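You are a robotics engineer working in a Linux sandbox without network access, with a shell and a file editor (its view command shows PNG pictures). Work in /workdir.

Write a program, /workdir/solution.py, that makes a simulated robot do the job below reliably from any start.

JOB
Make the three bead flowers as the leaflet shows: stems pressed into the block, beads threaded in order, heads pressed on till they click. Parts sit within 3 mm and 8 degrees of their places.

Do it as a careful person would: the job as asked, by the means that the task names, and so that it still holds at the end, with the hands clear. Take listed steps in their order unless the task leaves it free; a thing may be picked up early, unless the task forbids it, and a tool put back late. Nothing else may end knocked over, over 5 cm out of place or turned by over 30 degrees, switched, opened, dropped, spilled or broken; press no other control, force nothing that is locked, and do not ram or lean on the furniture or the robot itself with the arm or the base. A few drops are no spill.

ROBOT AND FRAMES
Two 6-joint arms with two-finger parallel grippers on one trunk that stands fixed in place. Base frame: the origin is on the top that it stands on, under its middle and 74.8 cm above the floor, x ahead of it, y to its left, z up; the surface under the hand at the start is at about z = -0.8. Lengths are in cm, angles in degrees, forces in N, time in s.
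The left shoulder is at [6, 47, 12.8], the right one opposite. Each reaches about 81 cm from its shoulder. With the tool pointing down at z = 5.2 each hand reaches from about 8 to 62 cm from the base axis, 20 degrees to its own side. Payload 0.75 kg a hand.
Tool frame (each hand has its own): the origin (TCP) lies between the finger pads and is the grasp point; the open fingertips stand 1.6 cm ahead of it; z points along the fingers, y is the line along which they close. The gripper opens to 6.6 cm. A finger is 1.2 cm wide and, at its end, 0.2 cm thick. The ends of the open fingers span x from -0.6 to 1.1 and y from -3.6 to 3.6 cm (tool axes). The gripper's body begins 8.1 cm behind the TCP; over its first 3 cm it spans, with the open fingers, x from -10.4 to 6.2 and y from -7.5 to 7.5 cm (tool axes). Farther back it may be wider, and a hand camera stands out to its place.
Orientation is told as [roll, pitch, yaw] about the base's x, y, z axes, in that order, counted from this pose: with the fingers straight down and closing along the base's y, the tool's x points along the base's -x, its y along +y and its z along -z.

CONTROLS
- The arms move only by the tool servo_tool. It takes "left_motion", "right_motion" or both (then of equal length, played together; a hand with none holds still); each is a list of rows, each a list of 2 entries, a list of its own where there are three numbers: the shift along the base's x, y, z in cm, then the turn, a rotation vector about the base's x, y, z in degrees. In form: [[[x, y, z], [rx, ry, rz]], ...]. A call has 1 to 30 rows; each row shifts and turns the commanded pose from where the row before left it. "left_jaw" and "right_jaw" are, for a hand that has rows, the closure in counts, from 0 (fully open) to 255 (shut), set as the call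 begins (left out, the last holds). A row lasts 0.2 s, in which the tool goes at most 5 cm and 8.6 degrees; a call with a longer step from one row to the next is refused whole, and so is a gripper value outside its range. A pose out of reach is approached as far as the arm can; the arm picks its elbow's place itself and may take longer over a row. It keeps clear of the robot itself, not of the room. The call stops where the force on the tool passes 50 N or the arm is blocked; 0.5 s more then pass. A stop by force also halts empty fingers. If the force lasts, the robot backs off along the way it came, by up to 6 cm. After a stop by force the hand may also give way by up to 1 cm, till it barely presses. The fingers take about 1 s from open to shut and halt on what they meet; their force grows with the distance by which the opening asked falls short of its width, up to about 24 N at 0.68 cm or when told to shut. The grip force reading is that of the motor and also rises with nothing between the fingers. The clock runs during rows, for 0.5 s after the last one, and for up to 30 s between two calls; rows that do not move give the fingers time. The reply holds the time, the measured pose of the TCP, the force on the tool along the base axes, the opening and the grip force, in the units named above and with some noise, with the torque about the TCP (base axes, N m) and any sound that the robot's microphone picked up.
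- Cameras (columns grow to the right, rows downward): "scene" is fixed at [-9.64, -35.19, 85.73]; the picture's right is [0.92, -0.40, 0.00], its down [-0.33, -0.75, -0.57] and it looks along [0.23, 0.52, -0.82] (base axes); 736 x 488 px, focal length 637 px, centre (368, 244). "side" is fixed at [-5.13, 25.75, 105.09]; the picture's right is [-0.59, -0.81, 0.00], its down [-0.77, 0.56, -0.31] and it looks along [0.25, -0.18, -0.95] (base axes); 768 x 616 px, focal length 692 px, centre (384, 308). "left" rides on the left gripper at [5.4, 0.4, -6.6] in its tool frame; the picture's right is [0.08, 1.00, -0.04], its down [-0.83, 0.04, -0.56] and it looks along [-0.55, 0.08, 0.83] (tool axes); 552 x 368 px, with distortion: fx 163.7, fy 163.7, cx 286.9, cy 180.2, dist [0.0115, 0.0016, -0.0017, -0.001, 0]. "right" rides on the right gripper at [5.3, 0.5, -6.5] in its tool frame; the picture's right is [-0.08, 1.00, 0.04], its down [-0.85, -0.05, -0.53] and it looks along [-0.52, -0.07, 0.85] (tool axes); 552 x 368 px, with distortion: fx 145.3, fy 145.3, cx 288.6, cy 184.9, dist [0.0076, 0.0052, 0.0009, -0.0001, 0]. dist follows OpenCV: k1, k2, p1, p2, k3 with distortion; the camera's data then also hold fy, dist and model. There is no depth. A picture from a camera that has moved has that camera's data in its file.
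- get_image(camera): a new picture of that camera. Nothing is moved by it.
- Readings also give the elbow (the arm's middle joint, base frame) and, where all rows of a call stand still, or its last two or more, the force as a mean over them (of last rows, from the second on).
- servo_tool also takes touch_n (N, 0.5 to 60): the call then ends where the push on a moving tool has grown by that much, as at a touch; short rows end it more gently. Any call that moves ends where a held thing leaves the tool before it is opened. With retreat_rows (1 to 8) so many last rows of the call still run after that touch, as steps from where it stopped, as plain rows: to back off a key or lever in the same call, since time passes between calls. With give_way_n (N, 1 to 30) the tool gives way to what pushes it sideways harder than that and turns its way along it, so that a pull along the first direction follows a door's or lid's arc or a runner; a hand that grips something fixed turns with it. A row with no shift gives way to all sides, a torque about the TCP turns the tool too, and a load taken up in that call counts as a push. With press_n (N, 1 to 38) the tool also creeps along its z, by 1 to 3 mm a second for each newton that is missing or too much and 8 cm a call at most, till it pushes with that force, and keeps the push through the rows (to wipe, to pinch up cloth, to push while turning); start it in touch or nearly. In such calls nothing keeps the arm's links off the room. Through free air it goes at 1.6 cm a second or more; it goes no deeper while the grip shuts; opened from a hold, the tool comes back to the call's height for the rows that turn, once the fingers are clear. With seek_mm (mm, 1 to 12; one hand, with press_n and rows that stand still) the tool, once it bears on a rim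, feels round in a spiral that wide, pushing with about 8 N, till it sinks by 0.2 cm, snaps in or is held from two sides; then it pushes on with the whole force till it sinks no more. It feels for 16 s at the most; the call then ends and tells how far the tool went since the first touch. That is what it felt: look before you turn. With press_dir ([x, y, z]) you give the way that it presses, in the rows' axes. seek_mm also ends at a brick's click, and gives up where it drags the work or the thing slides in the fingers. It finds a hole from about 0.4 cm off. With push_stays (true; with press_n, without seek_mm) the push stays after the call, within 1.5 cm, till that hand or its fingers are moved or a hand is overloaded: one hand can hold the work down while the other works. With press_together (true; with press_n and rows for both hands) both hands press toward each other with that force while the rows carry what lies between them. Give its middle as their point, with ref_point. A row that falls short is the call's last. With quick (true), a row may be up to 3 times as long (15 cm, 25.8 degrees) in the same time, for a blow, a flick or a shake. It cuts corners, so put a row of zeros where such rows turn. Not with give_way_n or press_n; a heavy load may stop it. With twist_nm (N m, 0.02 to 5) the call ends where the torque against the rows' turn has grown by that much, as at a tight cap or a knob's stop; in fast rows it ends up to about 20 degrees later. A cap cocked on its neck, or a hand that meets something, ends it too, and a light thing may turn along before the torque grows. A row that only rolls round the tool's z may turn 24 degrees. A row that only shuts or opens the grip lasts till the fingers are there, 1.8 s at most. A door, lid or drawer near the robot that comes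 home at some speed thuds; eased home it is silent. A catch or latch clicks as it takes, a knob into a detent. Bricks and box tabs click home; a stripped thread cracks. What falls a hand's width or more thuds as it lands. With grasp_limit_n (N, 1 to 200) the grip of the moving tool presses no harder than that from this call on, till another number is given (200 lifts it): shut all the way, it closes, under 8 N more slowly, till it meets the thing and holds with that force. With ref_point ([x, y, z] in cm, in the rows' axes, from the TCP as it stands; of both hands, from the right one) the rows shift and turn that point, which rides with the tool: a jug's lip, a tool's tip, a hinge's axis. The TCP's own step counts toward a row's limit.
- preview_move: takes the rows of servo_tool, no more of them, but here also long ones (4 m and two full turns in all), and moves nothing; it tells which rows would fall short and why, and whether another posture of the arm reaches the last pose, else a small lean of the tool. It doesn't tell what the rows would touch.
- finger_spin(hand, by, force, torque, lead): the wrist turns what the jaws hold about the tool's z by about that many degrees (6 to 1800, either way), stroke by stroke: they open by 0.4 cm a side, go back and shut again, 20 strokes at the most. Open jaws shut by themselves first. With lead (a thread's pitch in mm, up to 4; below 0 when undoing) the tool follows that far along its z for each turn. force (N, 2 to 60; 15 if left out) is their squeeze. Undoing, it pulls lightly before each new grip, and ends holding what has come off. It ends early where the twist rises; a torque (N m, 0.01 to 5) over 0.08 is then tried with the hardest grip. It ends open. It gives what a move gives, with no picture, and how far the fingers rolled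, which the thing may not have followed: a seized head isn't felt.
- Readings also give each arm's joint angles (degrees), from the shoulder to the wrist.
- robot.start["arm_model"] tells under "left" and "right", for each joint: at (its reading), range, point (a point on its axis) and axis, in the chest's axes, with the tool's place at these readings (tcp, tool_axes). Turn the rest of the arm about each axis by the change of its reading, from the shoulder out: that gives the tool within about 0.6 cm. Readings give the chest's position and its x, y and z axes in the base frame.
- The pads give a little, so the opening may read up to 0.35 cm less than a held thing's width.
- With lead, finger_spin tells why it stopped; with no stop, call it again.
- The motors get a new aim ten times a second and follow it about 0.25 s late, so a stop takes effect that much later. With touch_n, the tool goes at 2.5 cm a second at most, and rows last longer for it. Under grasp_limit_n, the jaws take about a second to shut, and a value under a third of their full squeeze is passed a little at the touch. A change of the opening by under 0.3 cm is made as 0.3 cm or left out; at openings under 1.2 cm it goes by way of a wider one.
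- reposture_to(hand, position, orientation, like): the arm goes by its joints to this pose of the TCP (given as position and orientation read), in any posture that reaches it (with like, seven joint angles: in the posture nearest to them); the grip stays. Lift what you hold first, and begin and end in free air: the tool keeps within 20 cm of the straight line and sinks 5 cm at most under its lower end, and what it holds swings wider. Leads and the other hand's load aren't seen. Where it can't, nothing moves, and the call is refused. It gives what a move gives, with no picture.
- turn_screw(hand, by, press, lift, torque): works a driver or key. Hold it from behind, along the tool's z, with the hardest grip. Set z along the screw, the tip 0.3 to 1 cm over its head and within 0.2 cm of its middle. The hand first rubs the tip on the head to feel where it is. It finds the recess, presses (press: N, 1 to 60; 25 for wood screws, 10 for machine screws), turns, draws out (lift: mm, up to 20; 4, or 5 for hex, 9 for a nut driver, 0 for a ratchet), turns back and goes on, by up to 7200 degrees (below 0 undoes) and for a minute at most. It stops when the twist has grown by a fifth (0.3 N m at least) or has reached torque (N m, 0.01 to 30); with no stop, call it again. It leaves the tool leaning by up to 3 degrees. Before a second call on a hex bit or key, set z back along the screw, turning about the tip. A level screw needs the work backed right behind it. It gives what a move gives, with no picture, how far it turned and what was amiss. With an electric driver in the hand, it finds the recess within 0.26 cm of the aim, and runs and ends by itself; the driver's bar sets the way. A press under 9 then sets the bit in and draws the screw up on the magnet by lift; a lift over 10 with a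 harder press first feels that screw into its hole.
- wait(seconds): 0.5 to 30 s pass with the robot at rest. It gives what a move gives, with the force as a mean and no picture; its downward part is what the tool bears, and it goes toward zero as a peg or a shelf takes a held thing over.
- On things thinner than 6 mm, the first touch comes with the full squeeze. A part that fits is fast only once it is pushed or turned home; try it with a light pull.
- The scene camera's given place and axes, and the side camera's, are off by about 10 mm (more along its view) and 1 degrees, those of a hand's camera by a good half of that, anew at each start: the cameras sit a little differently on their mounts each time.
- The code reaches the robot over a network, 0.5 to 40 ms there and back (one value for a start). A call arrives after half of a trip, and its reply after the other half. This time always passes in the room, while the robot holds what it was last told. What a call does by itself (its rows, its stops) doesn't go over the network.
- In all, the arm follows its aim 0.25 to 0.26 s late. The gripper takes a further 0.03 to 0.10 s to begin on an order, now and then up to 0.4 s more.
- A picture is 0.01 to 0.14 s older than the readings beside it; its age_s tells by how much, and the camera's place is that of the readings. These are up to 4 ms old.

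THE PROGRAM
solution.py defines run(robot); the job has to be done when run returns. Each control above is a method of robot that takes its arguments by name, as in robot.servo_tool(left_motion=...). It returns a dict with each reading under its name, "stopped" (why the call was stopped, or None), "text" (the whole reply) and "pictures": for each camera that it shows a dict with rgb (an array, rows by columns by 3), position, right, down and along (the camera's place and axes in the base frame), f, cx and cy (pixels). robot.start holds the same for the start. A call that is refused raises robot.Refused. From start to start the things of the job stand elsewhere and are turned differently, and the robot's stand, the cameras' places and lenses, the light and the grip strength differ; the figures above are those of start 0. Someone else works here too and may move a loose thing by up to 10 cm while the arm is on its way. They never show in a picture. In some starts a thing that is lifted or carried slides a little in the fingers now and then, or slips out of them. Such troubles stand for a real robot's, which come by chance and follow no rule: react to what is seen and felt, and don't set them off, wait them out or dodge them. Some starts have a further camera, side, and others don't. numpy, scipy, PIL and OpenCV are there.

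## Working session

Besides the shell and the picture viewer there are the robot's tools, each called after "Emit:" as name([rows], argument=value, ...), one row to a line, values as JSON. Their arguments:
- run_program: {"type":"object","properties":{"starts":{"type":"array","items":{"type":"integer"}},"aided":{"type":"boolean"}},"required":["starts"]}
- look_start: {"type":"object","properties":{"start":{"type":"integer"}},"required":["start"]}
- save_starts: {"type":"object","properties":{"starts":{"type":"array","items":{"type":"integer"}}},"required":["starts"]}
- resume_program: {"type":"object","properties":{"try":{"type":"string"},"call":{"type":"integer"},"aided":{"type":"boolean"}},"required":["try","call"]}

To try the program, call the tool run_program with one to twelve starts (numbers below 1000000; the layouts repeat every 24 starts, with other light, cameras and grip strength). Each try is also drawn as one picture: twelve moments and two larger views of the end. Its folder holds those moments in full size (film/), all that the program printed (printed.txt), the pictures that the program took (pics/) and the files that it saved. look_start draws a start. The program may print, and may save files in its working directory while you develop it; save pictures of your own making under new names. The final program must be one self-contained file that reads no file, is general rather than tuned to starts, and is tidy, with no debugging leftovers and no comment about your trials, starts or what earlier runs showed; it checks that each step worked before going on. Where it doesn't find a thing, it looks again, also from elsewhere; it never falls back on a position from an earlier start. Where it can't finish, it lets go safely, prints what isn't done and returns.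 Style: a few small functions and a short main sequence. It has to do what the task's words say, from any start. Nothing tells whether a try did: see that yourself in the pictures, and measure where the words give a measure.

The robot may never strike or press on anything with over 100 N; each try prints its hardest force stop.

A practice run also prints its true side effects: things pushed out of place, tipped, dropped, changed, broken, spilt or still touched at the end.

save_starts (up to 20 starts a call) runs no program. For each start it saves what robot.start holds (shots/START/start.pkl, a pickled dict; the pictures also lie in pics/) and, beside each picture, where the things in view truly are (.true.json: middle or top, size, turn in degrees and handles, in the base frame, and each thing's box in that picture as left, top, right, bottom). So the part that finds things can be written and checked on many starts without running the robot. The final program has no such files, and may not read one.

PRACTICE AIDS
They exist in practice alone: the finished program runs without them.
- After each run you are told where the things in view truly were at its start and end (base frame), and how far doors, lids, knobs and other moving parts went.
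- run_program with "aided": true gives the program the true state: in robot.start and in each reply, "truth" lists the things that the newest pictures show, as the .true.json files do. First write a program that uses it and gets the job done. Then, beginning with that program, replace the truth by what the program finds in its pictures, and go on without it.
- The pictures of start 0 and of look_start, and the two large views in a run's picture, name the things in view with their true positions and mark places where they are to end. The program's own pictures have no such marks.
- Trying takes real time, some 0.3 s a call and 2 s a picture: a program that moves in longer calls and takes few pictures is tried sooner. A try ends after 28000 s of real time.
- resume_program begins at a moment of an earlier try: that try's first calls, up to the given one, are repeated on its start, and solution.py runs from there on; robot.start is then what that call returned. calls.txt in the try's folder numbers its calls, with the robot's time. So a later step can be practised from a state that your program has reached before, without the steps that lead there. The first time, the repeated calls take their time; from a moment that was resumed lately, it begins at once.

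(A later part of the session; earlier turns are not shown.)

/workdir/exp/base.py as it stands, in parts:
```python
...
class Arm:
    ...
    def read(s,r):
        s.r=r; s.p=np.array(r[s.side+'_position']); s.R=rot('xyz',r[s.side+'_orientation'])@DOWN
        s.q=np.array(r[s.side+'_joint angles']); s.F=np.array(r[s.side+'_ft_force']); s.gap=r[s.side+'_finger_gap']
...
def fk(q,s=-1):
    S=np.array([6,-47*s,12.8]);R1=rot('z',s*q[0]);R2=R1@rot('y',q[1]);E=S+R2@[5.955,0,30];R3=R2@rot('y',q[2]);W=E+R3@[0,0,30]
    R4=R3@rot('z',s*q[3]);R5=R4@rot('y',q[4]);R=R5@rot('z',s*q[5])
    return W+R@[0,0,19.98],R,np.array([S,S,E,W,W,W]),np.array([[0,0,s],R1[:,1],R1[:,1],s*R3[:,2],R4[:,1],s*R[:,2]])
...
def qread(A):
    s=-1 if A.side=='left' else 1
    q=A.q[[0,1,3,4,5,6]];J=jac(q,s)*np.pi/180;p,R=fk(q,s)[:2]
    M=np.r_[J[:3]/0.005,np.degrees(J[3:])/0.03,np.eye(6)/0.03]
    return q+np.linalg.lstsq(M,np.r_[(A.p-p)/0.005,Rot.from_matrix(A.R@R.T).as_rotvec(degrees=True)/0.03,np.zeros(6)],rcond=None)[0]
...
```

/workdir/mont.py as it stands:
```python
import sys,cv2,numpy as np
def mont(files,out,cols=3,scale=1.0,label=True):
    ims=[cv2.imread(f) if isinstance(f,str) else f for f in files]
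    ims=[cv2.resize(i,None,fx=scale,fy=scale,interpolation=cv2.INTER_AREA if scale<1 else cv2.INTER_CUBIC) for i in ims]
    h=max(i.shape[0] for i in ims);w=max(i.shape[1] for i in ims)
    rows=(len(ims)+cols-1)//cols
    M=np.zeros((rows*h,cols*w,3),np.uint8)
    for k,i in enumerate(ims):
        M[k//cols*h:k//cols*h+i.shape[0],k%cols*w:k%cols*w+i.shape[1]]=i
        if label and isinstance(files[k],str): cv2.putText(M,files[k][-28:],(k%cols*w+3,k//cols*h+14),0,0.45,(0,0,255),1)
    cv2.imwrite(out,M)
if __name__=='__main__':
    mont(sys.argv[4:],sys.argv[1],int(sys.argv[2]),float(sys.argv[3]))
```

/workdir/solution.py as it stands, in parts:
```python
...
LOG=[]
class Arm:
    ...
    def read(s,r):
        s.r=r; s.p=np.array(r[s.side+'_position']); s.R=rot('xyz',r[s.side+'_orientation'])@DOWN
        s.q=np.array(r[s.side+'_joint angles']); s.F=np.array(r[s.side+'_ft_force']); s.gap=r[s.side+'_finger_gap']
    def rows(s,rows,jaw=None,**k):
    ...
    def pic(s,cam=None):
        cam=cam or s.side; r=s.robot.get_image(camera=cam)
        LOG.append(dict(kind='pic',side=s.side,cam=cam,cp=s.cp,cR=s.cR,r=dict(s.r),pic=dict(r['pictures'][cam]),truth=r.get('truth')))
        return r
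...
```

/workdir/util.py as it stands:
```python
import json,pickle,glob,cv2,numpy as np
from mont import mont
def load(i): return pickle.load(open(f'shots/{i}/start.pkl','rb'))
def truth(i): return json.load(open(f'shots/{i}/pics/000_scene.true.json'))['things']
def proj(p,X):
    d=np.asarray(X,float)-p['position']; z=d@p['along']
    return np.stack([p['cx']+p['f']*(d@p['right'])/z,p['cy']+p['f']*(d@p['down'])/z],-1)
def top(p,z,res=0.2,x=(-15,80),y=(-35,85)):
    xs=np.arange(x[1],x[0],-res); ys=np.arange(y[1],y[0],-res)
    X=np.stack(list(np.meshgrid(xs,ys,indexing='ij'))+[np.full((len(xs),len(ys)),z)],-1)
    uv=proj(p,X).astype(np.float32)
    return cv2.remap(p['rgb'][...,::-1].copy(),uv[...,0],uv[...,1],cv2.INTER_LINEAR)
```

```bash
cd /workdir; cat runs/005*/out.txt
```

```text
[0.9, 0.8, -0.2] [-0.4, 0.3, -0.2]
0 0.1 [-0.03 -0.03 -0.   -0.    0.13  0.28  0.27  0.42  0.4   0.4   0.4   0.4   0.4   0.4   0.43  0.43  0.43  0.32  0.17  0.04  0.02 -0.11 -0.11 -0.26 -0.31 -0.31 -0.31 -0.31 -0.31 -0.31 -0.31
 -0.2 ]
1 0.1 [-0.85 -0.85 -0.85 -0.77 -0.76 -0.3  -0.28 -0.28 -0.28 -0.28 -0.28 -0.26 -0.29 -0.29 -0.28 -0.28 -0.27 -0.24 -0.33 -0.39 -0.62 -0.62 -0.63 -0.67 -0.67 -0.67 -0.68 -0.69 -0.69 -0.68 -0.69
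 -0.69]
2 0.15 [ 0.88  0.89  0.99  1.18  1.35  1.34  1.57  1.97  1.98  1.97  1.99  1.77  1.78  1.48  1.03  1.03  0.84  0.66  0.57  0.32  0.26  0.08 -0.09 -0.23 -0.25 -0.26 -0.15 -0.09  0.09  0.24  0.32
  0.6 ]
3 0.25 [ 0.29  0.32  0.62  0.92  0.96  1.27  1.57  1.81  1.81  1.8   1.25  1.25  1.27  0.73  0.73  0.19  0.19 -0.34 -0.38 -0.86 -0.9  -1.38 -1.41 -1.89 -1.63 -1.59 -1.29 -1.23 -0.91 -0.59 -0.59
 -0.08]
4 0.2 [-0.33  0.03  0.03  0.51  0.52  1.05  1.05  1.45  1.53  1.14  0.83  0.83  0.53  0.53  0.24  0.23 -0.16 -0.47 -0.52 -0.86 -0.86 -1.11 -1.12 -1.44 -1.45 -1.45 -1.45 -0.96 -0.96 -0.48 -0.46
 -0.45]
none
[-1.  1. -1. -1.  1. -1.] [ 0.02 -0.68  1.27  0.   -0.17  0.43] [-0.43  0.43 -0.21] [-1.5  3.2 -2. ]
[-1. -1.  1.  1.  1. -1.] [ 0.4   0.34  0.09 -0.1  -0.16  0.09] [-0.15 -0.15 -0.25] [ 2.7 -3.9 -0.9]
[1. 1. 1. 1. 1. 1.] [-0.28 -0.58  0.4  -0.17 -0.25 -0.14] [0.08 0.24 0.16] [ 2.  -2.4  1.5]
[-1. -1.  1. -1.  1. -1.] [ 0.19  0.08  0.39  0.09 -0.25 -0.05] [-0.19 -0.01 -0.24] [ 3.3 -3.6 -0.2]
[-1. -1.  1.  1.  1. -1.] [ 0.3   0.02  0.45  0.09 -0.24 -0.05] [-0.26 -0.03 -0.23] [ 3.8 -4.5  0.2]
[ 1.  1.  1. -1. -1. -1.] [-0.38 -0.28  0.45  0.18 -0.03  0.34] [-0.04  0.28 -0.05] [ 0.8  0.1 -1.5]
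dith
[ 1.  1. -1. -1.  1. -1.] [-0.04 -0.26  0.69 -0.01 -0.04 -0.05] [-0.22  0.27 -0.18] [ 0.8  0.  -1.8]
[-1. -1. -1.  1. -1. -1.] [ 0.11 -0.26  0.91  0.1  -0.16 -0.05] [-0.37  0.24 -0.29] [-0.7 -0.2 -1.3]
[-1. -1. -1.  1.  1. -1.] [ 0.06 -0.19  0.8   0.31 -0.08 -0.31] [-0.38  0.19 -0.28] [ 1.  -2.6 -0.7]
[ 1. -1. -1. -1.  1.  1.] [-0.22 -0.26  0.85 -0.   -0.15 -0.35] [-0.18  0.38 -0.26] [ 1.3 -0.5 -1.2]
[ 1.  1. -1.  1. -1.  1.] [-0.1  -0.8   1.11  0.   -0.33 -0.14] [-0.28  0.38 -0.06] [-0.3  1.3 -0.5]
[-1. -1. -1.  1. -1. -1.] [ 0.08 -0.11  0.9   0.03 -0.35 -0.05] [-0.29  0.22 -0.37] [ 1.8 -1.1 -1.6]
slow
[-1.  1. -1.  1.  1. -1.] [-0.03 -0.57  0.85  0.01 -0.33  0.1 ] [-0.22  0.25 -0.07] [ 1.3 -1.4 -1. ]
[-1. -1. -1.  1.  1.  1.] [-0.03 -0.44  0.92 -0.12 -0.35 -0.08] [-0.21  0.3  -0.18] [ 0.2 -0.8 -0.4]
[ 1. -1. -1. -1.  1. -1.] [ 0.15 -0.31  0.9  -0.05 -0.27  0.15] [-0.32  0.23 -0.25] [ 1.8 -0.6 -0.6]
[ 1. -1.  1.  1. -1. -1.] [ 0.12 -0.43  1.04 -0.   -0.46 -0.07] [-0.32  0.23 -0.25] [ 0.  -2.  -1.5]
[-1.  1.  1.  1. -1. -1.] [ 0.13 -0.71  1.22 -0.03 -0.32  0.24] [-0.42  0.34 -0.17] [-2.7  2.  -1.3]
[ 1.  1. -1.  1.  1. -1.] [ 0.04 -0.55  1.13 -0.02 -0.24 -0.06] [-0.37  0.36 -0.22] [ 0.8  0.8 -0.2]
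[0.6, 0.9, 0.0] [0.1, 0.8, 0.4]
0 0.1 [-0.37 -0.08  0.22  0.29  0.31  0.33  0.38  0.38  0.38  0.38  0.38  0.38  0.36  0.36  0.37  0.37  0.33  0.34  0.17  0.17  0.02 -0.11 -0.13 -0.22 -0.25 -0.24 -0.24 -0.24 -0.24 -0.24 -0.24
 -0.22]
1 0.1 [-0.38 -0.39 -0.39 -0.36 -0.17 -0.17  0.2   0.23  0.23  0.24  0.24  0.25  0.25  0.25  0.24  0.24  0.24  0.23  0.05 -0.01 -0.02 -0.02 -0.3  -0.31 -0.31 -0.31 -0.31 -0.3  -0.3  -0.31 -0.32
 -0.33]
2 0.15 [ 0.62  0.66  0.69  0.8   1.04  1.09  1.41  1.46  1.46  1.45  1.46  1.45  1.44  1.23  1.21  1.07  0.79  0.51  0.51  0.29  0.14 -0.01 -0.09 -0.33 -0.37 -0.39 -0.36 -0.02 -0.01 -0.01  0.12
  0.39]
3 0.25 [-0.1  -0.09  0.67  0.68  0.8   0.98  1.47  1.69  1.7   1.4   1.4   1.14  1.1   0.36  0.36  0.36 -0.41 -0.41 -0.7  -0.93 -1.2  -1.37 -1.47 -1.96 -2.02 -1.8  -1.8  -1.22 -1.1  -0.59 -0.52
 -0.52]
4 0.2 [-0.18 -0.18  0.17  0.17  0.68  0.68  0.87  1.01  1.01  1.06  1.06  0.66  0.67  0.36  0.36 -0.06 -0.06 -0.47 -0.64 -1.17 -1.17 -1.17 -1.76 -1.76 -1.76 -1.76 -1.25 -1.25 -0.95 -0.86 -0.33
 -0.35]
none
[-1.  1. -1. -1.  1. -1.] [ 0.07 -0.2   1.14 -0.06 -0.55  0.26] [-0.31  0.29 -0.44] [-2.5  2.1 -0.9]
[-1. -1.  1.  1.  1. -1.] [ 0.46  0.4   0.28 -0.2  -0.34  0.23] [-0.18 -0.12 -0.38] [ 2.1 -2.9 -1. ]
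[1. 1. 1. 1. 1. 1.] [-0.05  0.11  0.11 -0.29 -0.23  0.24] [ 0.1   0.07 -0.12] [ 2.5 -1.3  0.4]
[-1. -1.  1. -1.  1. -1.] [ 0.46  0.66  0.11 -0.09 -0.04  0.46] [-0.22 -0.13 -0.45] [ 1.8 -2.9 -1. ]
[-1. -1.  1.  1.  1. -1.] [ 0.38  0.39  0.23 -0.3  -0.27  0.16] [-0.12 -0.06 -0.35] [ 2.6 -3.4 -0.4]
[ 1.  1.  1. -1. -1. -1.] [-0.24 -0.11  0.28 -0.06 -0.1   0.16] [ 0.04  0.19 -0.07] [ 0.8 -0.5  0.3]
dith
[ 1.  1. -1. -1.  1. -1.] [ 0.03 -0.16  0.74 -0.16 -0.32  0.16] [-0.17  0.23 -0.26] [ 0.8 -0.4 -0.9]
[-1. -1. -1.  1. -1. -1.] [ 0.27  0.41  0.52 -0.14 -0.23  0.13] [-0.23  0.07 -0.5 ] [ 0.4 -1.  -1.4]
[-1. -1. -1.  1.  1. -1.] [ 0.25  0.17  0.59  0.09 -0.45 -0.08] [-0.24 -0.01 -0.39] [ 2.6 -4.4 -0.4]
[ 1. -1. -1. -1.  1.  1.] [-0.01  0.15  0.82 -0.16 -0.17  0.24] [-0.22  0.32 -0.49] [ 0.7  0.5 -1.3]
[ 1.  1. -1.  1. -1.  1.] [ 0.03 -0.33  0.87 -0.01 -0.4   0.18] [-0.24  0.22 -0.23] [-1.6  1.9 -0.1]
[-1. -1. -1.  1. -1. -1.] [ 0.24  0.29  0.7  -0.22 -0.38 -0.02] [-0.23  0.13 -0.52] [-0.3  0.7 -0.7]
slow
[-1.  1. -1.  1.  1. -1.] [ 0.19 -0.04  0.71 -0.4  -0.55  0.23] [-0.12  0.15 -0.32] [ 1.2  0.2 -1.3]
[-1. -1. -1.  1.  1.  1.] [ 0.2   0.18  0.72 -0.43 -0.27  0.14] [-0.19  0.23 -0.46] [ 0.8 -0.8 -0.4]
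[ 1. -1. -1. -1.  1. -1.] [ 0.24  0.07  0.81 -0.19 -0.55  0.27] [-0.23  0.12 -0.44] [ 0.5 -1.9 -0.9]
[ 1. -1.  1.  1. -1. -1.] [ 0.19  0.2   0.64 -0.52 -0.12  0.2 ] [-0.17  0.26 -0.43] [ 0.6  0.5 -1.2]
[-1.  1.  1.  1. -1. -1.] [ 0.15 -0.19  0.82 -0.32 -0.54  0.15] [-0.16  0.19 -0.28] [ 0.  -0.1  0.3]
[ 1.  1. -1.  1.  1. -1.] [ 0.22 -0.02  0.64 -0.4  -0.43  0.4 ] [-0.14  0.14 -0.3 ] [ 0.  -0.8 -0.2]
```

```bash
cd /workdir
cat > exp/cal.py <<'E'
import sys,pickle,cv2,time,numpy as np
sys.path.insert(0,'.')
from scipy.spatial.transform import Rotation as Rot
from scipy.optimize import least_squares
exec(open('exp/base.py').read().split('OUT=')[0])
from util import truth,mont
class A: pass
def q_of(r):
    a=A();a.side='left';Arm.read(a,r);return qread(a)
for run in sys.argv[1:]:
    L=[e for e in pickle.load(open(run+'/log.pkl','rb')) if e['kind']=='pic' and e['cam']=='left']
    P=[e['pic'] for e in L];Q=np.array([q_of(e['r']) for e in L])
    G=np.array([cv2.cvtColor(p['rgb'],cv2.COLOR_RGB2GRAY) for p in P])
    mask=cv2.erode((np.percentile(G,80,axis=0)>110).astype(np.uint8),np.ones((9,9)))
    sift=cv2.SIFT_create(contrastThreshold=0.015,enable_precise_upscale=True);F=[]
    for p,g in zip(P,G):
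        k,d=sift.detectAndCompute(g,mask)
        K=np.array([[p['f'],0,p['cx']-.5],[0,p['fy'],p['cy']-.5],[0,0,1]])
        keep=[i for i,a in enumerate(k) if a.size<12]
        x=cv2.undistortPoints(np.array([k[i].pt for i in keep])[:,None],K,p['dist'])[:,0];x=np.c_[x,np.ones(len(x))]
        d=d[keep];F.append((x,np.sqrt(d/d.sum(1,keepdims=True))))
    I=[];U=[];V=[]
    for i in range(len(P)):
        for j in range(i):
            S=F[i][1]@F[j][1].T;b=S.argmax(1);s=np.sort(S,1)[:,-2:];D=np.sqrt(np.maximum(2-2*s,0))
            a=np.where((D[:,1]<0.75*D[:,0])&(S.argmax(0)[b]==np.arange(len(b))))[0]
            I+=[(i,j)]*len(a);U+=list(F[i][0][a]);V+=list(F[j][0][b[a]])
    I,U,V=map(np.array,(I,U,V))
    p,R=fk(Q[0])[:2];m0=(P[0]['position']-p)@R;M0=Rot.from_matrix(R.T@np.stack([P[0][k] for k in('right','down','along')],1)).as_matrix()
    def cams(x):
        C=[];RR=[]
        for q in Q:
            p,R=fk(q+x[:6])[:2];C.append(p+R@(m0+x[6:9]));RR.append(R@Rot.from_rotvec(x[9:12],degrees=True).as_matrix()@M0)
        return np.array(C),np.array(RR)
    un=lambda v:v/np.linalg.norm(v,axis=-1,keepdims=True)
    def rays(x,s):
        C,RR=cams(x);g=lambda u:un(u*[1+x[12]/100,1+x[12]/100,1]+[x[13]/170,x[14]/170,0])
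        return C[I[s,0]],C[I[s,1]],np.einsum('nij,nj->ni',RR[I[s,0]],g(U[s])),np.einsum('nij,nj->ni',RR[I[s,1]],g(V[s]))
    def epi(x,s):
        a,b,u,v=rays(x,s);t=un(a-b)
        return 170*(np.cross(u,v)*t).sum(1)/np.sqrt((np.cross(u,t)**2).sum(1)+(np.cross(v,t)**2).sum(1))
    def solve(s,intr=1e-3):
        x=np.zeros(15);sig=np.r_[[3]*6,[.4]*3,[.5]*3,[intr]*3]
        for sc in (8,4,2,1,.5,.5,.5):
            r=epi(x,s);w=1/(1+(r/sc)**2)/sc
            J=np.stack([(epi(x+d,s)-r)/1e-3 for d in np.eye(15)*1e-3],1)
            for k in range(3):
                dx=-np.linalg.lstsq(np.r_[J*w[:,None],np.diag(1/sig)],np.r_[r*w,x/sig],rcond=None)[0];w=1/(1+((r+J@dx)/sc)**2)/sc
            x=x+dx
        return x
    al=np.ones(len(I),bool);print('intr',solve(al,1));x=solve(al);print(len(I),(abs(epi(x,al))<.5).sum(),x)
    a,b,u,v=rays(x,abs(epi(x,al))<.4);n=np.cross(u,v);t=(np.cross(b-a,v)*n).sum(1)/(n*n).sum(1);X=(a+u*t[:,None])[(np.linalg.norm(n,axis=1)>.3)&(t>0)]
    T=truth(int(run.split('start')[1])%24);z=T[0]['foot_top_z'][0]
    t=X[(abs(X[:,2]-z)<5)&(X[:,0]<50)&(X[:,0]>0)&(abs(X[:,1]-10)<40)];D=np.c_[t[:,:2]-[30,15],np.ones(len(t))]
    rng=np.random.default_rng(0);best=max((np.linalg.lstsq(D[k],t[k,2],rcond=None)[0] for k in rng.integers(0,len(t),(2000,3))),key=lambda a:(abs(D@a-t[:,2])<.1).sum()-(D@a-t[:,2]>.3).sum())
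    pl=least_squares(lambda a:D@a-t[:,2],best,loss='cauchy',f_scale=.03).x;print('plane',np.degrees(pl[:2]),pl[2],z,(abs(D@pl-t[:,2])<.1).sum(),len(t))
    for k in range(5):
        sub=rng.choice(len(P),10,replace=False);s=np.isin(I,sub).all(1);y=solve(s);print(s.sum(),(y-x)[:12])
    C,RR=cams(x);ims=[]
    for i in (2,5,14):
        im=cv2.resize(P[i]['rgb'][...,::-1],None,fx=1,fy=1)
        for o in T:
            y=(np.array(o['centre'])-C[i])@RR[i]
            if y[2]>3: cv2.circle(im,(int(P[i]['cx']+P[i]['f']*y[0]/y[2]),int(P[i]['cy']+P[i]['f']*y[1]/y[2])),2,(0,0,255),-1)
        ims.append(im)
    mont(ims,'tmp/'+run[-2:]+'.png',3)
E
python3 exp/cal.py runs/004_start2 runs/004_start12; python3 mont.py tmp/a.png 1 1 tmp/t2.png tmp/12.png
```

```text
intr [ 0.    0.31 -0.26 -1.19 -0.31 -0.63  1.16  0.09 -1.08  0.03 -0.77 -0.02  0.   -0.21 -0.24]
21715 10084 [-0.    0.28 -0.26 -1.19 -0.3  -0.64  1.18  0.07 -1.08  0.05 -0.74 -0.02  0.   -0.   -0.  ]
plane [ 2.65 -0.  ] 0.3933390349511941 -0.4 123 1809
967 [ 0.    0.25  0.12 -0.01 -0.28  0.05 -0.03 -0.02  0.19 -0.01  0.    0.  ]
894 [ 0.   -0.91  0.14  0.1   0.09 -0.04 -0.03 -0.07 -0.05 -0.13  0.09  0.01]
1018 [ 0.    0.45 -0.42 -0.04  0.2   0.   -0.01 -0.02  0.   -0.03 -0.02  0.  ]
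723 [ 0.    0.5  -0.1   0.09 -0.05 -0.07 -0.01  0.01  0.11  0.05  0.02 -0.  ]
771 [ 0.    0.36 -0.05 -0.03 -0.06 -0.01 -0.02  0.01 -0.01  0.02  0.04 -0.  ]
intr [-0.    0.12  0.22  5.96 -0.16  1.93 -0.19  0.07  0.26 -0.3  -0.07 -0.06 -0.29 -0.13 -0.47]
22178 8979 [ 0.    0.01  0.25  5.96 -0.17  1.91 -0.22  0.06  0.33 -0.28  0.03 -0.06 -0.   -0.   -0.  ]
plane [2.51 0.35] -0.2676370865235024 -0.9 125 1288
1206 [-0.    0.34 -0.33  0.05  0.28 -0.11 -0.04 -0.04 -0.22 -0.05  0.07  0.01]
935 [-0.   -0.84  0.15  0.   -0.05 -0.01  0.08 -0.03  0.15 -0.02 -0.11  0.  ]
915 [-0.   -0.46 -0.2  -0.06  0.28  0.06  0.09  0.02 -0.12 -0.1  -0.22 -0.  ]
748 [-0.   -0.29  0.09  0.01 -0.06 -0.2  -0.01  0.03 -0.11  0.01 -0.06  0.  ]
853 [-0.   -0.32 -0.07 -0.03  0.2   0.   -0.01  0.02 -0.18  0.04  0.02 -0.  ]
```

View /workdir/tmp/a.png

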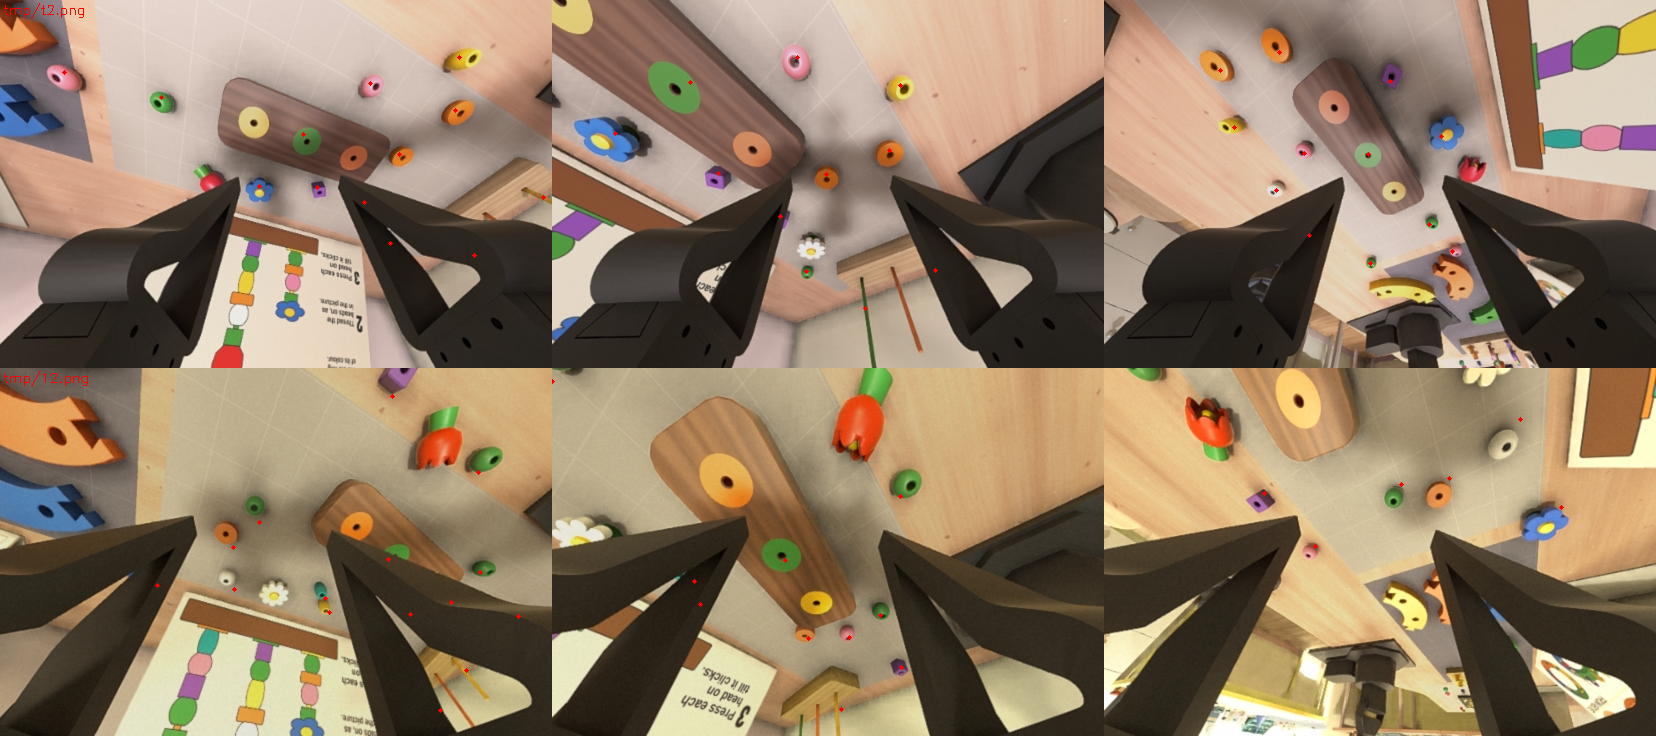

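```bash
cd /workdir
cat >> exp/cal.py <<'E'
    obs=[]
    for i,p in enumerate(P):
        hsv=cv2.cvtColor(p['rgb'],cv2.COLOR_RGB2HSV)
        for ks,(h0,h1) in (((1,5,12),(35,70)),((4,11),(125,160)),((9,),(75,100))):
            n,lab,st,cen=cv2.connectedComponentsWithStats(((hsv[...,0]>h0)&(hsv[...,0]<h1)&(hsv[...,1]>90)).astype(np.uint8))
            for k in ks:
                y=(np.array(T[k]['centre'])-C[i])@RR[i];uv=np.array([p['cx'],p['cy']])+p['f']*y[:2]/y[2]
                for m in range(1,n):
                    if y[2]>3 and np.linalg.norm(cen[m]-uv)<2.5*p['f']/y[2] and st[m,4]>2.5*(p['f']/y[2])**2:
                        M=cv2.moments(cv2.convexHull(np.argwhere(lab==m)[:,::-1].astype(np.int32)));K=np.array([[p['f'],0,p['cx']-.5],[0,p['fy'],p['cy']-.5],[0,0,1]])
                        obs.append((i,k,*cv2.undistortPoints(np.array([[[M['m10']/M['m00'],M['m01']/M['m00']]]]),K,p['dist'])[0,0]))
    obs=np.array(obs);ii,kk=obs[:,0].astype(int),obs[:,1].astype(int);TX=np.array([o['centre'] for o in T]);s=abs(epi(x,al))<1
    def res(x):
        C,RR=cams(x);y=np.einsum('nji,nj->ni',RR[ii],TX[kk]-C[ii]);return np.r_[170*(y[:,:2]/y[:,2:]-obs[:,2:]).ravel(),.5*epi(np.r_[x,0,0,0],s),x[11]]
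    o=least_squares(res,x[:12],loss='soft_l1');print('FULL',list(np.round(o.x,3).astype(float).tolist()),np.median(abs(o.fun[:2*len(obs)])),len(obs))
E
python3 exp/cal.py runs/004_start2 runs/004_start12 | grep FULL
```

```text
FULL [0.569, 0.322, 0.025, -1.17, -0.503, -0.548, 1.169, 0.058, -1.033, 0.017, -0.756, -0.0] 0.7003186697944999 144
FULL [-2.304, -0.214, 0.505, 5.886, -0.202, 1.908, -0.235, 0.084, 0.308, -0.256, 0.073, -0.0] 0.9293537005105086 95
```

```bash
cd /workdir; cat > src/a_arm.py <<'E'
"""Builds the three bead flowers. Lengths are in cm, angles in degrees, forces in N."""
import itertools
from dataclasses import dataclass, field, replace

import cv2
import numpy as np
from scipy import ndimage
from scipy.optimize import least_squares, linear_sum_assignment
from scipy.spatial import ConvexHull
from scipy.spatial.transform import Rotation

X, Y, Z = np.eye(3)
DOWN = np.diag([-1.0, 1.0, -1.0])


class Failed(Exception):
    """A step did not work out."""


# ---------------------------------------------------------------- geometry

def norm(v):
    return np.linalg.norm(v, axis=-1)


def unit(v):
    return v / np.maximum(norm(v), 1e-9)[..., None]


def flat(v):
    return v * [1, 1, 0]


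def turn(vector):
    """Rotation matrix of a rotation vector."""
    return cv2.Rodrigues(np.radians(vector))[0]


def turn_between(start, end):
    return Rotation.from_matrix(end @ start.T).as_rotvec(degrees=True)


def angle(a, b):
    return np.degrees(np.arctan2(norm(np.cross(a, b)), np.sum(a * b, axis=-1)))


def swing(a, b):
    """The smallest rotation that takes direction a to direction b."""
    return turn(unit(np.cross(a, b)) * angle(a, b))


def heading(v):
    return np.degrees(np.arctan2(v[1], v[0]))


def wrap(degrees, period=360):
    return (degrees + period / 2) % period - period / 2


def circle(count):
    t = np.linspace(0, 2 * np.pi, count, endpoint=False)
    return np.c_[np.cos(t), np.sin(t), 0 * t]


def lattice(*axes):
    return np.stack(np.meshgrid(*axes, indexing="ij"), -1).reshape(-1, len(axes)).astype(float)


@dataclass
class Pose:
    p: np.ndarray
    R: np.ndarray = field(default_factory=lambda: np.eye(3))

    def __call__(self, points):
        return self.p + np.asarray(points) @ self.R.T

    def __mul__(self, other):
        return Pose(self(other.p), self.R @ other.R)

    def __add__(self, shift):
        return Pose(self.p + shift, self.R)

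    @property
    def inv(self):
        return Pose(-self.p @ self.R, self.R.T)

    @property
    def axis(self):
        return self.R[:, 2]

    def towards(self, other, share):
        return Pose(self.p + share * (other.p - self.p), turn(share * turn_between(self.R, other.R)) @ self.R)


# ---------------------------------------------------------------- arms

UPPER_ARM, FOREARM, HAND = np.array([5.955, 0, 30]), 30.0, 19.98
FULL_GAP, FINGERTIP = 6.6, 1.6
JOINTS = [0, 1, 3, 4, 5, 6]


class Arm:
    """One arm. Poses are true poses: the calibrated joint offsets are taken into account."""

    def __init__(self, robot, side):
        model = robot.start["arm_model"][side]
        self.robot, self.side = robot, side
        self.sign = model["axis"][0][2]
        self.shoulder = np.add(model["point"][1], robot.start["chest position"])
        self.limits = np.array(model["range"])[JOINTS]
        self.offsets, self.lead, self.sounds = np.zeros(6), np.zeros(6), ""
        self.read(robot.start)
        self.aim = self.q.copy()
        self.mount = self.pose.inv * camera_pose(robot.start["pictures"][side])

    def links(self, q):
        """Frames at the shoulder, the elbow, the wrist and the TCP."""
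        upper = Pose(self.shoulder, turn(Z * self.sign * q[0]) @ turn(Y * q[1]))
        fore = upper * Pose(UPPER_ARM, turn(Y * q[2]))
        wrist = fore * Pose(Z * FOREARM, turn(Z * self.sign * q[3]) @ turn(Y * q[4]))
        return upper, fore, wrist, wrist * Pose(Z * HAND, turn(Z * self.sign * q[5]))

    def tool(self, q):
        return self.links(q)[3]

    def jacobian(self, q):
        """Shift and turn of the tool for one degree of each joint."""
        upper, fore, wrist, tool = self.links(q)
        axes = np.array([self.sign * Z, upper.R[:, 1], fore.R[:, 1],
                         self.sign * fore.axis, wrist.R[:, 1], self.sign * tool.axis])
        levers = tool.p - np.array([upper.p, upper.p, fore.p, wrist.p, wrist.p, wrist.p])
        return np.c_[np.radians(np.cross(axes, levers)), axes].T

    def joints_for(self, pose, spare=1.0):
        """Joint angles for a tool pose, or None where it is out of reach."""
        reach = pose.p - HAND * pose.axis - self.shoulder
        span, upper = norm(reach), norm(UPPER_ARM)
        if not 8 < span < upper + FOREARM - 0.5 - 0.1 * spare:
            return None
        lean = angle(reach, Z) - np.degrees(np.arccos((span**2 + upper**2 - FOREARM**2) / (2 * span * upper)))
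        fore = angle(reach, Z) + np.degrees(np.arccos((span**2 + FOREARM**2 - upper**2) / (2 * span * FOREARM)))
        lean -= angle(UPPER_ARM, Z)
        w = (turn(Z * heading(reach)) @ turn(Y * fore)).T @ pose.R
        q = np.array([self.sign * heading(reach), lean, fore - lean, self.sign * heading(w[:, 2]),
                      angle(w[:, 2], Z), self.sign * heading([-w[2, 0], w[2, 1]])])
        inside = np.all((q - self.offsets > self.limits[:, 0] + spare) & (q - self.offsets < self.limits[:, 1] - spare))
        return q if inside and q[4] > 8 + spare and abs(q[3]) < 110 else None

    @property
    def joints(self):
        return self.q + self.offsets

    @property
    def pose(self):
        return self.tool(self.joints)

    def read(self, reply):
        """Takes over a reply; the finer position reading sharpens the rounded joint angles."""
        def get(name):
            return np.array(reply[f"{self.side}_{name}"])
        q = get("joint angles")[JOINTS]
        rough, weights = self.tool(q), np.repeat([6.0, 1.0], 3)
        told = Rotation.from_euler("xyz", get("orientation"), degrees=True).as_matrix() @ DOWN
        miss = np.r_[get("position") - rough.p, turn_between(rough.R, told)]
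        self.q = q + np.linalg.lstsq(np.r_[self.jacobian(q) * weights[:, None], np.eye(6)],
                                     np.r_[miss * weights, np.zeros(6)], rcond=None)[0]
        self.gap, self.force = float(get("finger_gap")), get("ft_force")

    def play(self, path, gap=None, **options):
        """Sends the joints along a path, one entry for each row."""
        if gap is not None:
            options[f"{self.side}_jaw"] = int(np.clip(255 * (1 - gap / FULL_GAP), 0, 255))
        for first in range(0, len(path), 30):
            aims = [self.aim] + [q - self.offsets + self.lead for q in path[first:first + 30]]
            poses = [self.tool(q) for q in aims]
            rows = [[(b.p - a.p).tolist(), turn_between(a.R, b.R).tolist()] for a, b in zip(poses, poses[1:])]
            reply = self.robot.servo_tool(**{f"{self.side}_motion": rows}, **options)
            self.read(reply)
            self.aim = aims[-1]
            if reply["stopped"]:
                self.aim, self.lead = self.q.copy(), np.zeros(6)
                raise Failed(f"the {self.side} arm was stopped: {reply['stopped']}")

    @property
    def goal(self):
        return self.aim + self.offsets - self.lead

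    def grip(self, gap, rows=3, **options):
        self.play([self.goal] * rows, gap, **options)

    def line(self, pose, step=3.0, **options):
        """Moves the tool straight to a pose."""
        start = self.tool(self.goal)
        count = int(max(norm(pose.p - start.p), norm(turn_between(start.R, pose.R)) / 2) / step) + 1
        path = [self.joints_for(start.towards(pose, (i + 1) / count), 0) for i in range(count)]
        if any(q is None for q in path):
            raise Failed(f"out of the {self.side} arm's reach")
        self.play(path, **options)

    def joint_path(self, start, end):
        poses = [self.tool(q) for q in np.linspace(start, end, 9)]
        rows = max(max(norm(b.p - a.p) / 4, norm(turn_between(a.R, b.R)) / 7.5) for a, b in zip(poses, poses[1:]))
        return list(np.linspace(start, end, int(8 * rows) + 2)[1:])

    def sweep(self, pose, **options):
        """Moves to a pose by turning all joints evenly."""
        self.play(self.joint_path(self.goal, self.joints_for(pose, 0)), **options)

    def settle(self, pose, point=np.zeros(3), within=0.06, rise=0.15, tries=6):
        """Brings a point of the tool exactly to its place. The wrist, having little friction, does the fine part."""
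        for _ in range(tries):
            miss = pose(point) - self.pose(point)
            along = miss @ pose.axis
            across = miss - along * pose.axis
            if norm(across) < within and abs(along) < rise:
                break
            jacobian = self.jacobian(self.joints)
            if abs(along) >= rise:
                self.lead += np.linalg.solve(jacobian, np.r_[np.clip(along, -1, 1) * pose.axis, 0, 0, 0])
            else:
                step = np.linalg.lstsq(jacobian[:3, 3:5], across, rcond=0.1)[0]
                self.lead[3:5] += np.clip(0.8 * step * HAND / (HAND + point[2]), -2, 2)
            self.line(pose)


def camera_pose(picture):
    axes = np.stack([picture[name] for name in ("right", "down", "along")], 1)
    return Pose(np.array(picture["position"], float), Rotation.from_matrix(axes).as_matrix())
E
cat > exp/dev.py <<'E'


# ---- development logging
import pickle as _pk, time as _tm, traceback as _tb
np.set_printoptions(precision=2,suppress=True,linewidth=190)
_OUT=open('out.txt','w'); LOG=[]; DEV={'n':0,'t':0,'truth':None}
def say(*a): print('[%d %.0fs]'%(DEV['n'],DEV['t']),*[('%.2f'%x if isinstance(x,float) else x) for x in a],file=_OUT,flush=True)
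class Logged:
    def __init__(s,robot):
        s._r=robot; s.start=robot.start; s.Refused=robot.Refused; s._f=open('log.pkl','wb'); s._keep('start',{},robot.start)
    def _keep(s,name,k,r):
        r=dict(r); r['pictures']={c:dict(p,rgb=cv2.imencode('.png',p['rgb'])[1]) for c,p in r['pictures'].items()}
        _pk.dump((name,k,r),s._f); s._f.flush(); DEV['t']=r.get('time',DEV['t']); DEV['truth']=r.get('truth',DEV['truth']); DEV['last']=r
    def __getattr__(s,name):
        def call(**k):
            r=getattr(s._r,name)(**k); DEV['n']+=1; s._keep(name,k,r)
            odd={a:b for a,b in r.items() if b and not a.startswith(('left_','right_','chest','left joints','right joints')) and a not in('text','time','pictures','truth','taken')}
            if odd: say('   !!',odd)
            return r
        return call
_run=run
def run(robot):
    t=_tm.time()
    try: _run(Logged(robot))
    except BaseException: say(_tb.format_exc()); raise
    finally: say('real time',_tm.time()-t,'cpu',_tm.process_time())
E
cat > exp/e_common.py <<'E'
def setup(robot):
    L,Rr=Arm(robot,'left'),Arm(robot,'right')
    x=np.array([0.569, 0.322, 0.025, -1.17, -0.503, -0.548, 1.169, 0.058, -1.033, 0.017, -0.756, -0.0])
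    L.offsets=x[:6]; L.mount=Pose(L.mount.p+x[6:9],turn(x[9:])@L.mount.R)
    return L,Rr
def at(p,yaw=0,tilt=0): return Pose(np.array(p,float),turn(Z*yaw)@turn(-Y*tilt)@DOWN)
def pic(robot,cam,tag=''):
    r=robot.get_image(camera=cam); cv2.imwrite('%03d_%s_%s.png'%(DEV['n'],cam,tag),r['pictures'][cam]['rgb'][...,::-1]); return r
def tr(k):
    t=DEV['truth'][k]; return t['centre'],t['tilt'],t['foot_top_z']
E
cat src/a_arm.py exp/e_common.py - exp/dev.py > solution.py <<'E'
def run(robot):
    L,Rr=setup(robot)
    Rr.sweep(at([32,-42,24]))
    L.sweep(at([40,22,45],0,65))
    for roll in (0,90):
        P=at([42,22,50],0,100); L.sweep(Pose(P.p,P.R@turn(Z*roll))); L.grip(6.6); pic(robot,'side','hand'); say(L.pose)
    L.sweep(at([28,40,22]))
    # stem
    s=np.array([28.1,45.8,9.6])
    g=at(s-[0,0,1.2],-15)
    L.sweep(g+5*Z,gap=3); L.settle(g+5*Z); pic(robot,'left','stem')
    L.line(g); L.settle(g); say('g',L.pose.p-g.p); pic(robot,'left','stem')
    L.grip(0); say(L.gap,tr(13)); pic(robot,'left','stem')
    L.line(g+5*Z,1); L.line(g+11*Z); pic(robot,'left','held'); say(L.gap,tr(13),L.pose.p)
    foot=np.array([0,0,8.2])
    ring=np.array([29.8,7.4,2.9])-6.75*np.array([np.cos(np.radians(86)),np.sin(np.radians(86)),0])
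    h=at(ring+8.2*Z,-50)
    L.sweep(h+8*Z); pic(robot,'left','ring')
    for dz in (2,.6):
        L.line(h+dz*Z,1); L.settle(h+dz*Z,foot); pic(robot,'left','ring'); say(L.pose(foot)-ring,tr(13),L.force)
    pic(robot,'scene','ring')
    L.line(h+10*Z); L.sweep(at([25,0,22],-60))
    Rr.sweep(at([23,-8,16],70,55)); pic(robot,'right','tip')
    Rr.sweep(at([22,-10,24],70,55)); pic(robot,'right','tip')
    L.sweep(at([25,0,22],-20)); pic(robot,'right','tip')
    L.sweep(at([25,0,22],-110)); pic(robot,'right','tip')
    Rr.sweep(at([32,-42,24])); L.sweep(h+8*Z)
    for dz in (2,.6):
        L.line(h+dz*Z,1); L.settle(h+dz*Z,foot)
    for dz in np.arange(0.2,-5.5,-.4):
        L.line(h+dz*Z); pic(robot,'left','in'); say(dz,L.pose(foot)-ring,L.pose.axis,tr(13),L.force,L.joints-L.goal)
        if L.force[2]>30: break
    L.line(L.pose+.3*Z); L.grip(3); L.line(h+6*Z); pic(robot,'left','done'); say(tr(13),tr(0))
E
```

```text
(no output)
```

Emit:
run_program(starts=[2], aided=true)

```text
start 2: the program crashed; ended at 46 s after 46 calls; force stops 0; side effects: fl short is still touched; picture: runs/006_start2/film.png
truly, at the start (base frame, cm): flower block middle [29.8, 7.4, 1.2], turned 86.0 degrees; round bead middle [48.0, 35.5, 0.7], turned 52.0 degrees; disc bead middle [28.9, 23.5, 0.2], turned -7.0 degrees; round bead middle [30.6, -21.9, 0.7], turned 121.0 degrees; cube bead middle [38.8, 23.1, 0.6], turned 108.0 degrees; round bead middle [30.4, -11.5, 0.7], turned -14.0 degrees; barrel bead middle [16.7, 21.7, 0.9], turned -62.0 degrees; disc bead middle [21.3, 26.8, 0.2], turned 8.0 degrees; round bead middle [12.1, 11.6, 0.7], turned -12.0 degrees; barrel bead middle [8.4, 0.5, 0.9], turned -136.0 degrees; round bead middle [21.7,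 13.3, 0.7], turned 90.0 degrees; cube bead middle [37.9, 13.2, 0.6], turned -154.0 degrees; round bead middle [12.8, -14.5, 0.7], turned 177.0 degrees; short stem middle [28.1, 45.8, 4.9], turned 124.0 degrees; forget-me-not head middle [40.0, 3.2, 1.1], turned 86.0 degrees; long stem middle [40.5, 42.9, 7.3], turned -103.0 degrees
truly, at the end (base frame, cm): flower block middle [29.8, 7.4, 1.2], turned 86.0 degrees; round bead middle [48.0, 35.5, 0.7], turned 52.0 degrees; disc bead middle [28.9, 23.5, 0.2], turned -7.0 degrees; round bead middle [30.6, -21.9, 0.7], turned 121.0 degrees; cube bead middle [38.8, 23.1, 0.6], turned 108.0 degrees; round bead middle [30.4, -11.5, 0.7], turned -14.0 degrees; barrel bead middle [16.7, 21.7, 0.9], turned -62.0 degrees; disc bead middle [21.3, 26.8, 0.2], turned 8.0 degrees; round bead middle [12.1, 11.6, 0.7], turned -12.0 degrees; barrel bead middle [8.4, 0.5, 0.9], turned -136.0 degrees; round bead middle [21.7, 13.3, 0.7], turned 90.0 degrees; cube bead middle [37.9, 13.2, 0.6], turned -154.0 degrees; round bead middle [12.8, -14.5, 0.7], turned 177.0 degrees; short stem middle [25.2, -0.5, 18.6], turned 78.0 degrees; forget-me-not head middle [40.0, 3.2, 1.1], turned 86.0 degrees; long stem middle [39.7, 43.2, 7.3], turned -102.0 degrees
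Traceback (most recent call last):
  File "solution.py", line 295, in run
    try: _run(Logged(robot))
         ~~~~^^^^^^^^^^^^^^^
  File "solution.py", line 261, in run
    Rr.sweep(at([23,-8,16],70,55)); pic(robot,'right','tip')
    ~~~~~~~~^^^^^^^^^^^^^^^^^^^^^^
  File "solution.py", line 207, in sweep
    self.play(self.joint_path(self.goal, self.joints_for(pose, 0)), **options)
              ~~~~~~~~~~~~~~~^^^^^^^^^^^^^^^^^^^^^^^^^^^^^^^^^^^^^
  File "solution.py", line 201, in joint_path
    poses = [self.tool(q) for q in np.linspace(start, end, 9)]
                                   ~~~~~~~~~~~^^^^^^^^^^^^^^^
TypeError: unsupported operand type(s) for -: 'NoneType' and 'float'
```

```bash
cd /workdir; cat runs/006*/out.txt; ls runs/006*/
```

```text
[5 8s] Pose(p=array([42.18, 21.25, 49.58]), R=array([[ 0.17,  0.02,  0.99],
       [ 0.01,  1.  , -0.02],
       [-0.99,  0.02,  0.17]]))
[8 12s] Pose(p=array([42.23, 21.51, 49.27]), R=array([[ 0.02, -0.14,  0.99],
       [ 1.  , -0.02, -0.02],
       [ 0.02,  0.99,  0.14]]))
[19 24s] g [-0.02  0.02 -0.07]
[21 26s] 0.47 ([28.1, 45.7, 4.9], 0, [0.2, 9.6])
[25 28s] 0.47 ([28.1, 45.7, 15.2], 1, [10.5, 19.9]) [28.12 45.83 18.4 ]
[35 38s] [-0.02  0.03  2.1 ] ([29.5, 0.5, 9.8], 2, [5.1, 14.6]) [ 1.3 -1.9 -1.7]
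[43 43s] [ 0.18 -0.21  0.66] ([29.6, 0.3, 8.4], 1, [3.7, 13.1]) [ 2.6 -3.1 -0.4]
[46 46s] Traceback (most recent call last):
  File "solution.py", line 295, in run
    try: _run(Logged(robot))
         ~~~~^^^^^^^^^^^^^^^
  File "solution.py", line 261, in run
    Rr.sweep(at([23,-8,16],70,55)); pic(robot,'right','tip')
    ~~~~~~~~^^^^^^^^^^^^^^^^^^^^^^
  File "solution.py", line 207, in sweep
    self.play(self.joint_path(self.goal, self.joints_for(pose, 0)), **options)
              ~~~~~~~~~~~~~~~^^^^^^^^^^^^^^^^^^^^^^^^^^^^^^^^^^^^^
  File "solution.py", line 201, in joint_path
    poses = [self.tool(q) for q in np.linspace(start, end, 9)]
                                   ~~~~~~~~~~~^^^^^^^^^^^^^^^
    delta = np.subtract(stop, start, dtype=type(dt))
TypeError: unsupported operand type(s) for -: 'NoneType' and 'float'

[46 46s] real time 48.10 cpu 0.82
005_side_hand.png
008_side_hand.png
017_left_stem.png
020_left_stem.png
022_left_stem.png
025_left_held.png
027_left_ring.png
035_left_ring.png
043_left_ring.png
044_scene_ring.png
calls.txt
film
film.png
log.pkl
out.txt
pics
printed.txt
solution.py
```

```bash
cd /workdir; cat >> util.py <<'E'
def readlog(run):
    if not '/' in str(run): run=sorted(glob.glob(f'runs/{run}*'))[0]
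    out=[]
    with open(run+'/log.pkl','rb') as f:
        while True:
            try: n,k,r=pickle.load(f)
            except Exception: break
            for p in r['pictures'].values(): p['rgb']=cv2.imdecode(p['rgb'],1)
            out.append((n,k,r))
    return out
np.set_printoptions(precision=2,suppress=True,linewidth=190)
E
python3 - <<'E'
from util import *
exec(open('src/a_arm.py').read()+open('exp/e_common.py').read())
L=readlog('006');last=None
for i,(n,k,r) in enumerate(L):
    t=r['truth'][15];v=(t['centre'],t['tilt'])
    if v!=last: print(i,v);last=v
class Rb: start=L[0][2]
A,_=setup(Rb);ims=[]
for i in (5,8):
    A.read(L[i-1][2]);P=A.pose;p=L[i][2]['pictures']['side']
    g=lattice(np.arange(-13,13,.04),np.arange(-26,5,.04));pts=np.c_[g[:,0]*(i==8),g[:,0]*(i==5),g[:,1]]
    uv=proj(p,P(pts)).reshape(650,-1,2).astype(np.float32);im=cv2.remap(p['rgb'][...,::-1].copy(),uv[...,0],uv[...,1],cv2.INTER_CUBIC)
    im=(255*(im/255.)**.6).astype(np.uint8)
    for a in range(-12,13,2): cv2.line(im,(0,(a+13)*25),(800,(a+13)*25),(255,0,0),1);cv2.putText(im,str(a),(0,(a+13)*25),0,.5,(0,0,255))
    for a in range(-24,5,2): cv2.line(im,((a+26)*25,0),((a+26)*25,800),(255,0,0),1);cv2.putText(im,str(a),((a+26)*25,12),0,.5,(0,0,255))
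    ims.append(im)
mont(ims,'tmp/a.png',2)
for i in range(27,44):
    if L[i][0]=='servo_tool': A.read(L[i][2]);print(i,A.pose([0,0,8.2]),A.q,np.sum(L[i][1]['left_motion'],0).ravel())
mont(sorted(glob.glob('runs/006*/0*left*.png')),'tmp/b.png',4,0.85)
E
```

```text
0 ([40.5, 42.9, 7.3], 2)
23 ([39.7, 43.2, 7.3], 2)
28 [29.21  0.41  2.79] [62.46 35.42 59.39  2.09 85.7  13.31] [-0.07  0.12 -6.01 -0.    0.01  0.28]
29 [29.03  0.82  3.04] [62.42 35.42 58.92  2.1  87.11 13.31] [-0.02  0.04  1.    0.   -0.   -0.01]
30 [29.04  0.81  4.06] [62.43 35.29 57.18  2.1  88.98 13.4 ] [-0.03  0.06  1.    0.   -0.   -0.01]
31 [29.02  0.82  4.86] [62.43 35.06 56.06  2.1  90.26 13.42] [-0.02  0.05  0.84  0.   -0.   -0.01]
32 [29.4   0.52  5.25] [62.44 34.96 55.47  1.68 90.   13.42] [ 0.17 -0.09 -0.   -0.25 -0.5   0.02]
33 [29.44  0.45  5.03] [62.43 34.93 55.94  1.71 89.36 13.41] [ 0.01 -0.01 -0.35 -0.    0.    0.01]
34 [29.31  0.7   5.  ] [62.44 34.96 55.96  1.68 89.9  13.42] [-0.06  0.12 -0.    0.35  0.18 -0.01]
36 [29.41  0.48  4.12] [62.45 34.96 57.64  1.68 87.66 13.44] [ 0.03 -0.06 -1.4   0.    0.    0.04]
37 [29.41  0.47  3.56] [62.45 34.94 58.76  1.69 86.47 13.42] [ 0.   -0.01 -0.62  0.   -0.    0.01]
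38 [29.34  0.63  3.29] [62.45 34.93 59.29  1.67 86.25 13.42] [-0.05  0.11 -0.    0.31  0.14 -0.01]
39 [29.26  0.78  3.28] [62.44 34.96 59.25  1.69 86.63 13.42] [-0.    0.01  0.21 -0.    0.   -0.  ]
40 [29.15  1.01  3.36] [62.43 34.93 59.15  1.69 87.25 13.43] [-0.    0.01  0.22 -0.   -0.   -0.  ]
41 [29.35  0.91  3.46] [62.44 34.92 58.97  1.4  87.08 13.44] [ 0.1  -0.19  0.   -0.55 -0.29  0.01]
42 [29.5   0.46  3.56] [62.45 34.93 58.76  1.54 86.35 13.43] [-0.01 -0.14  0.   -0.39  0.04  0.01]
```

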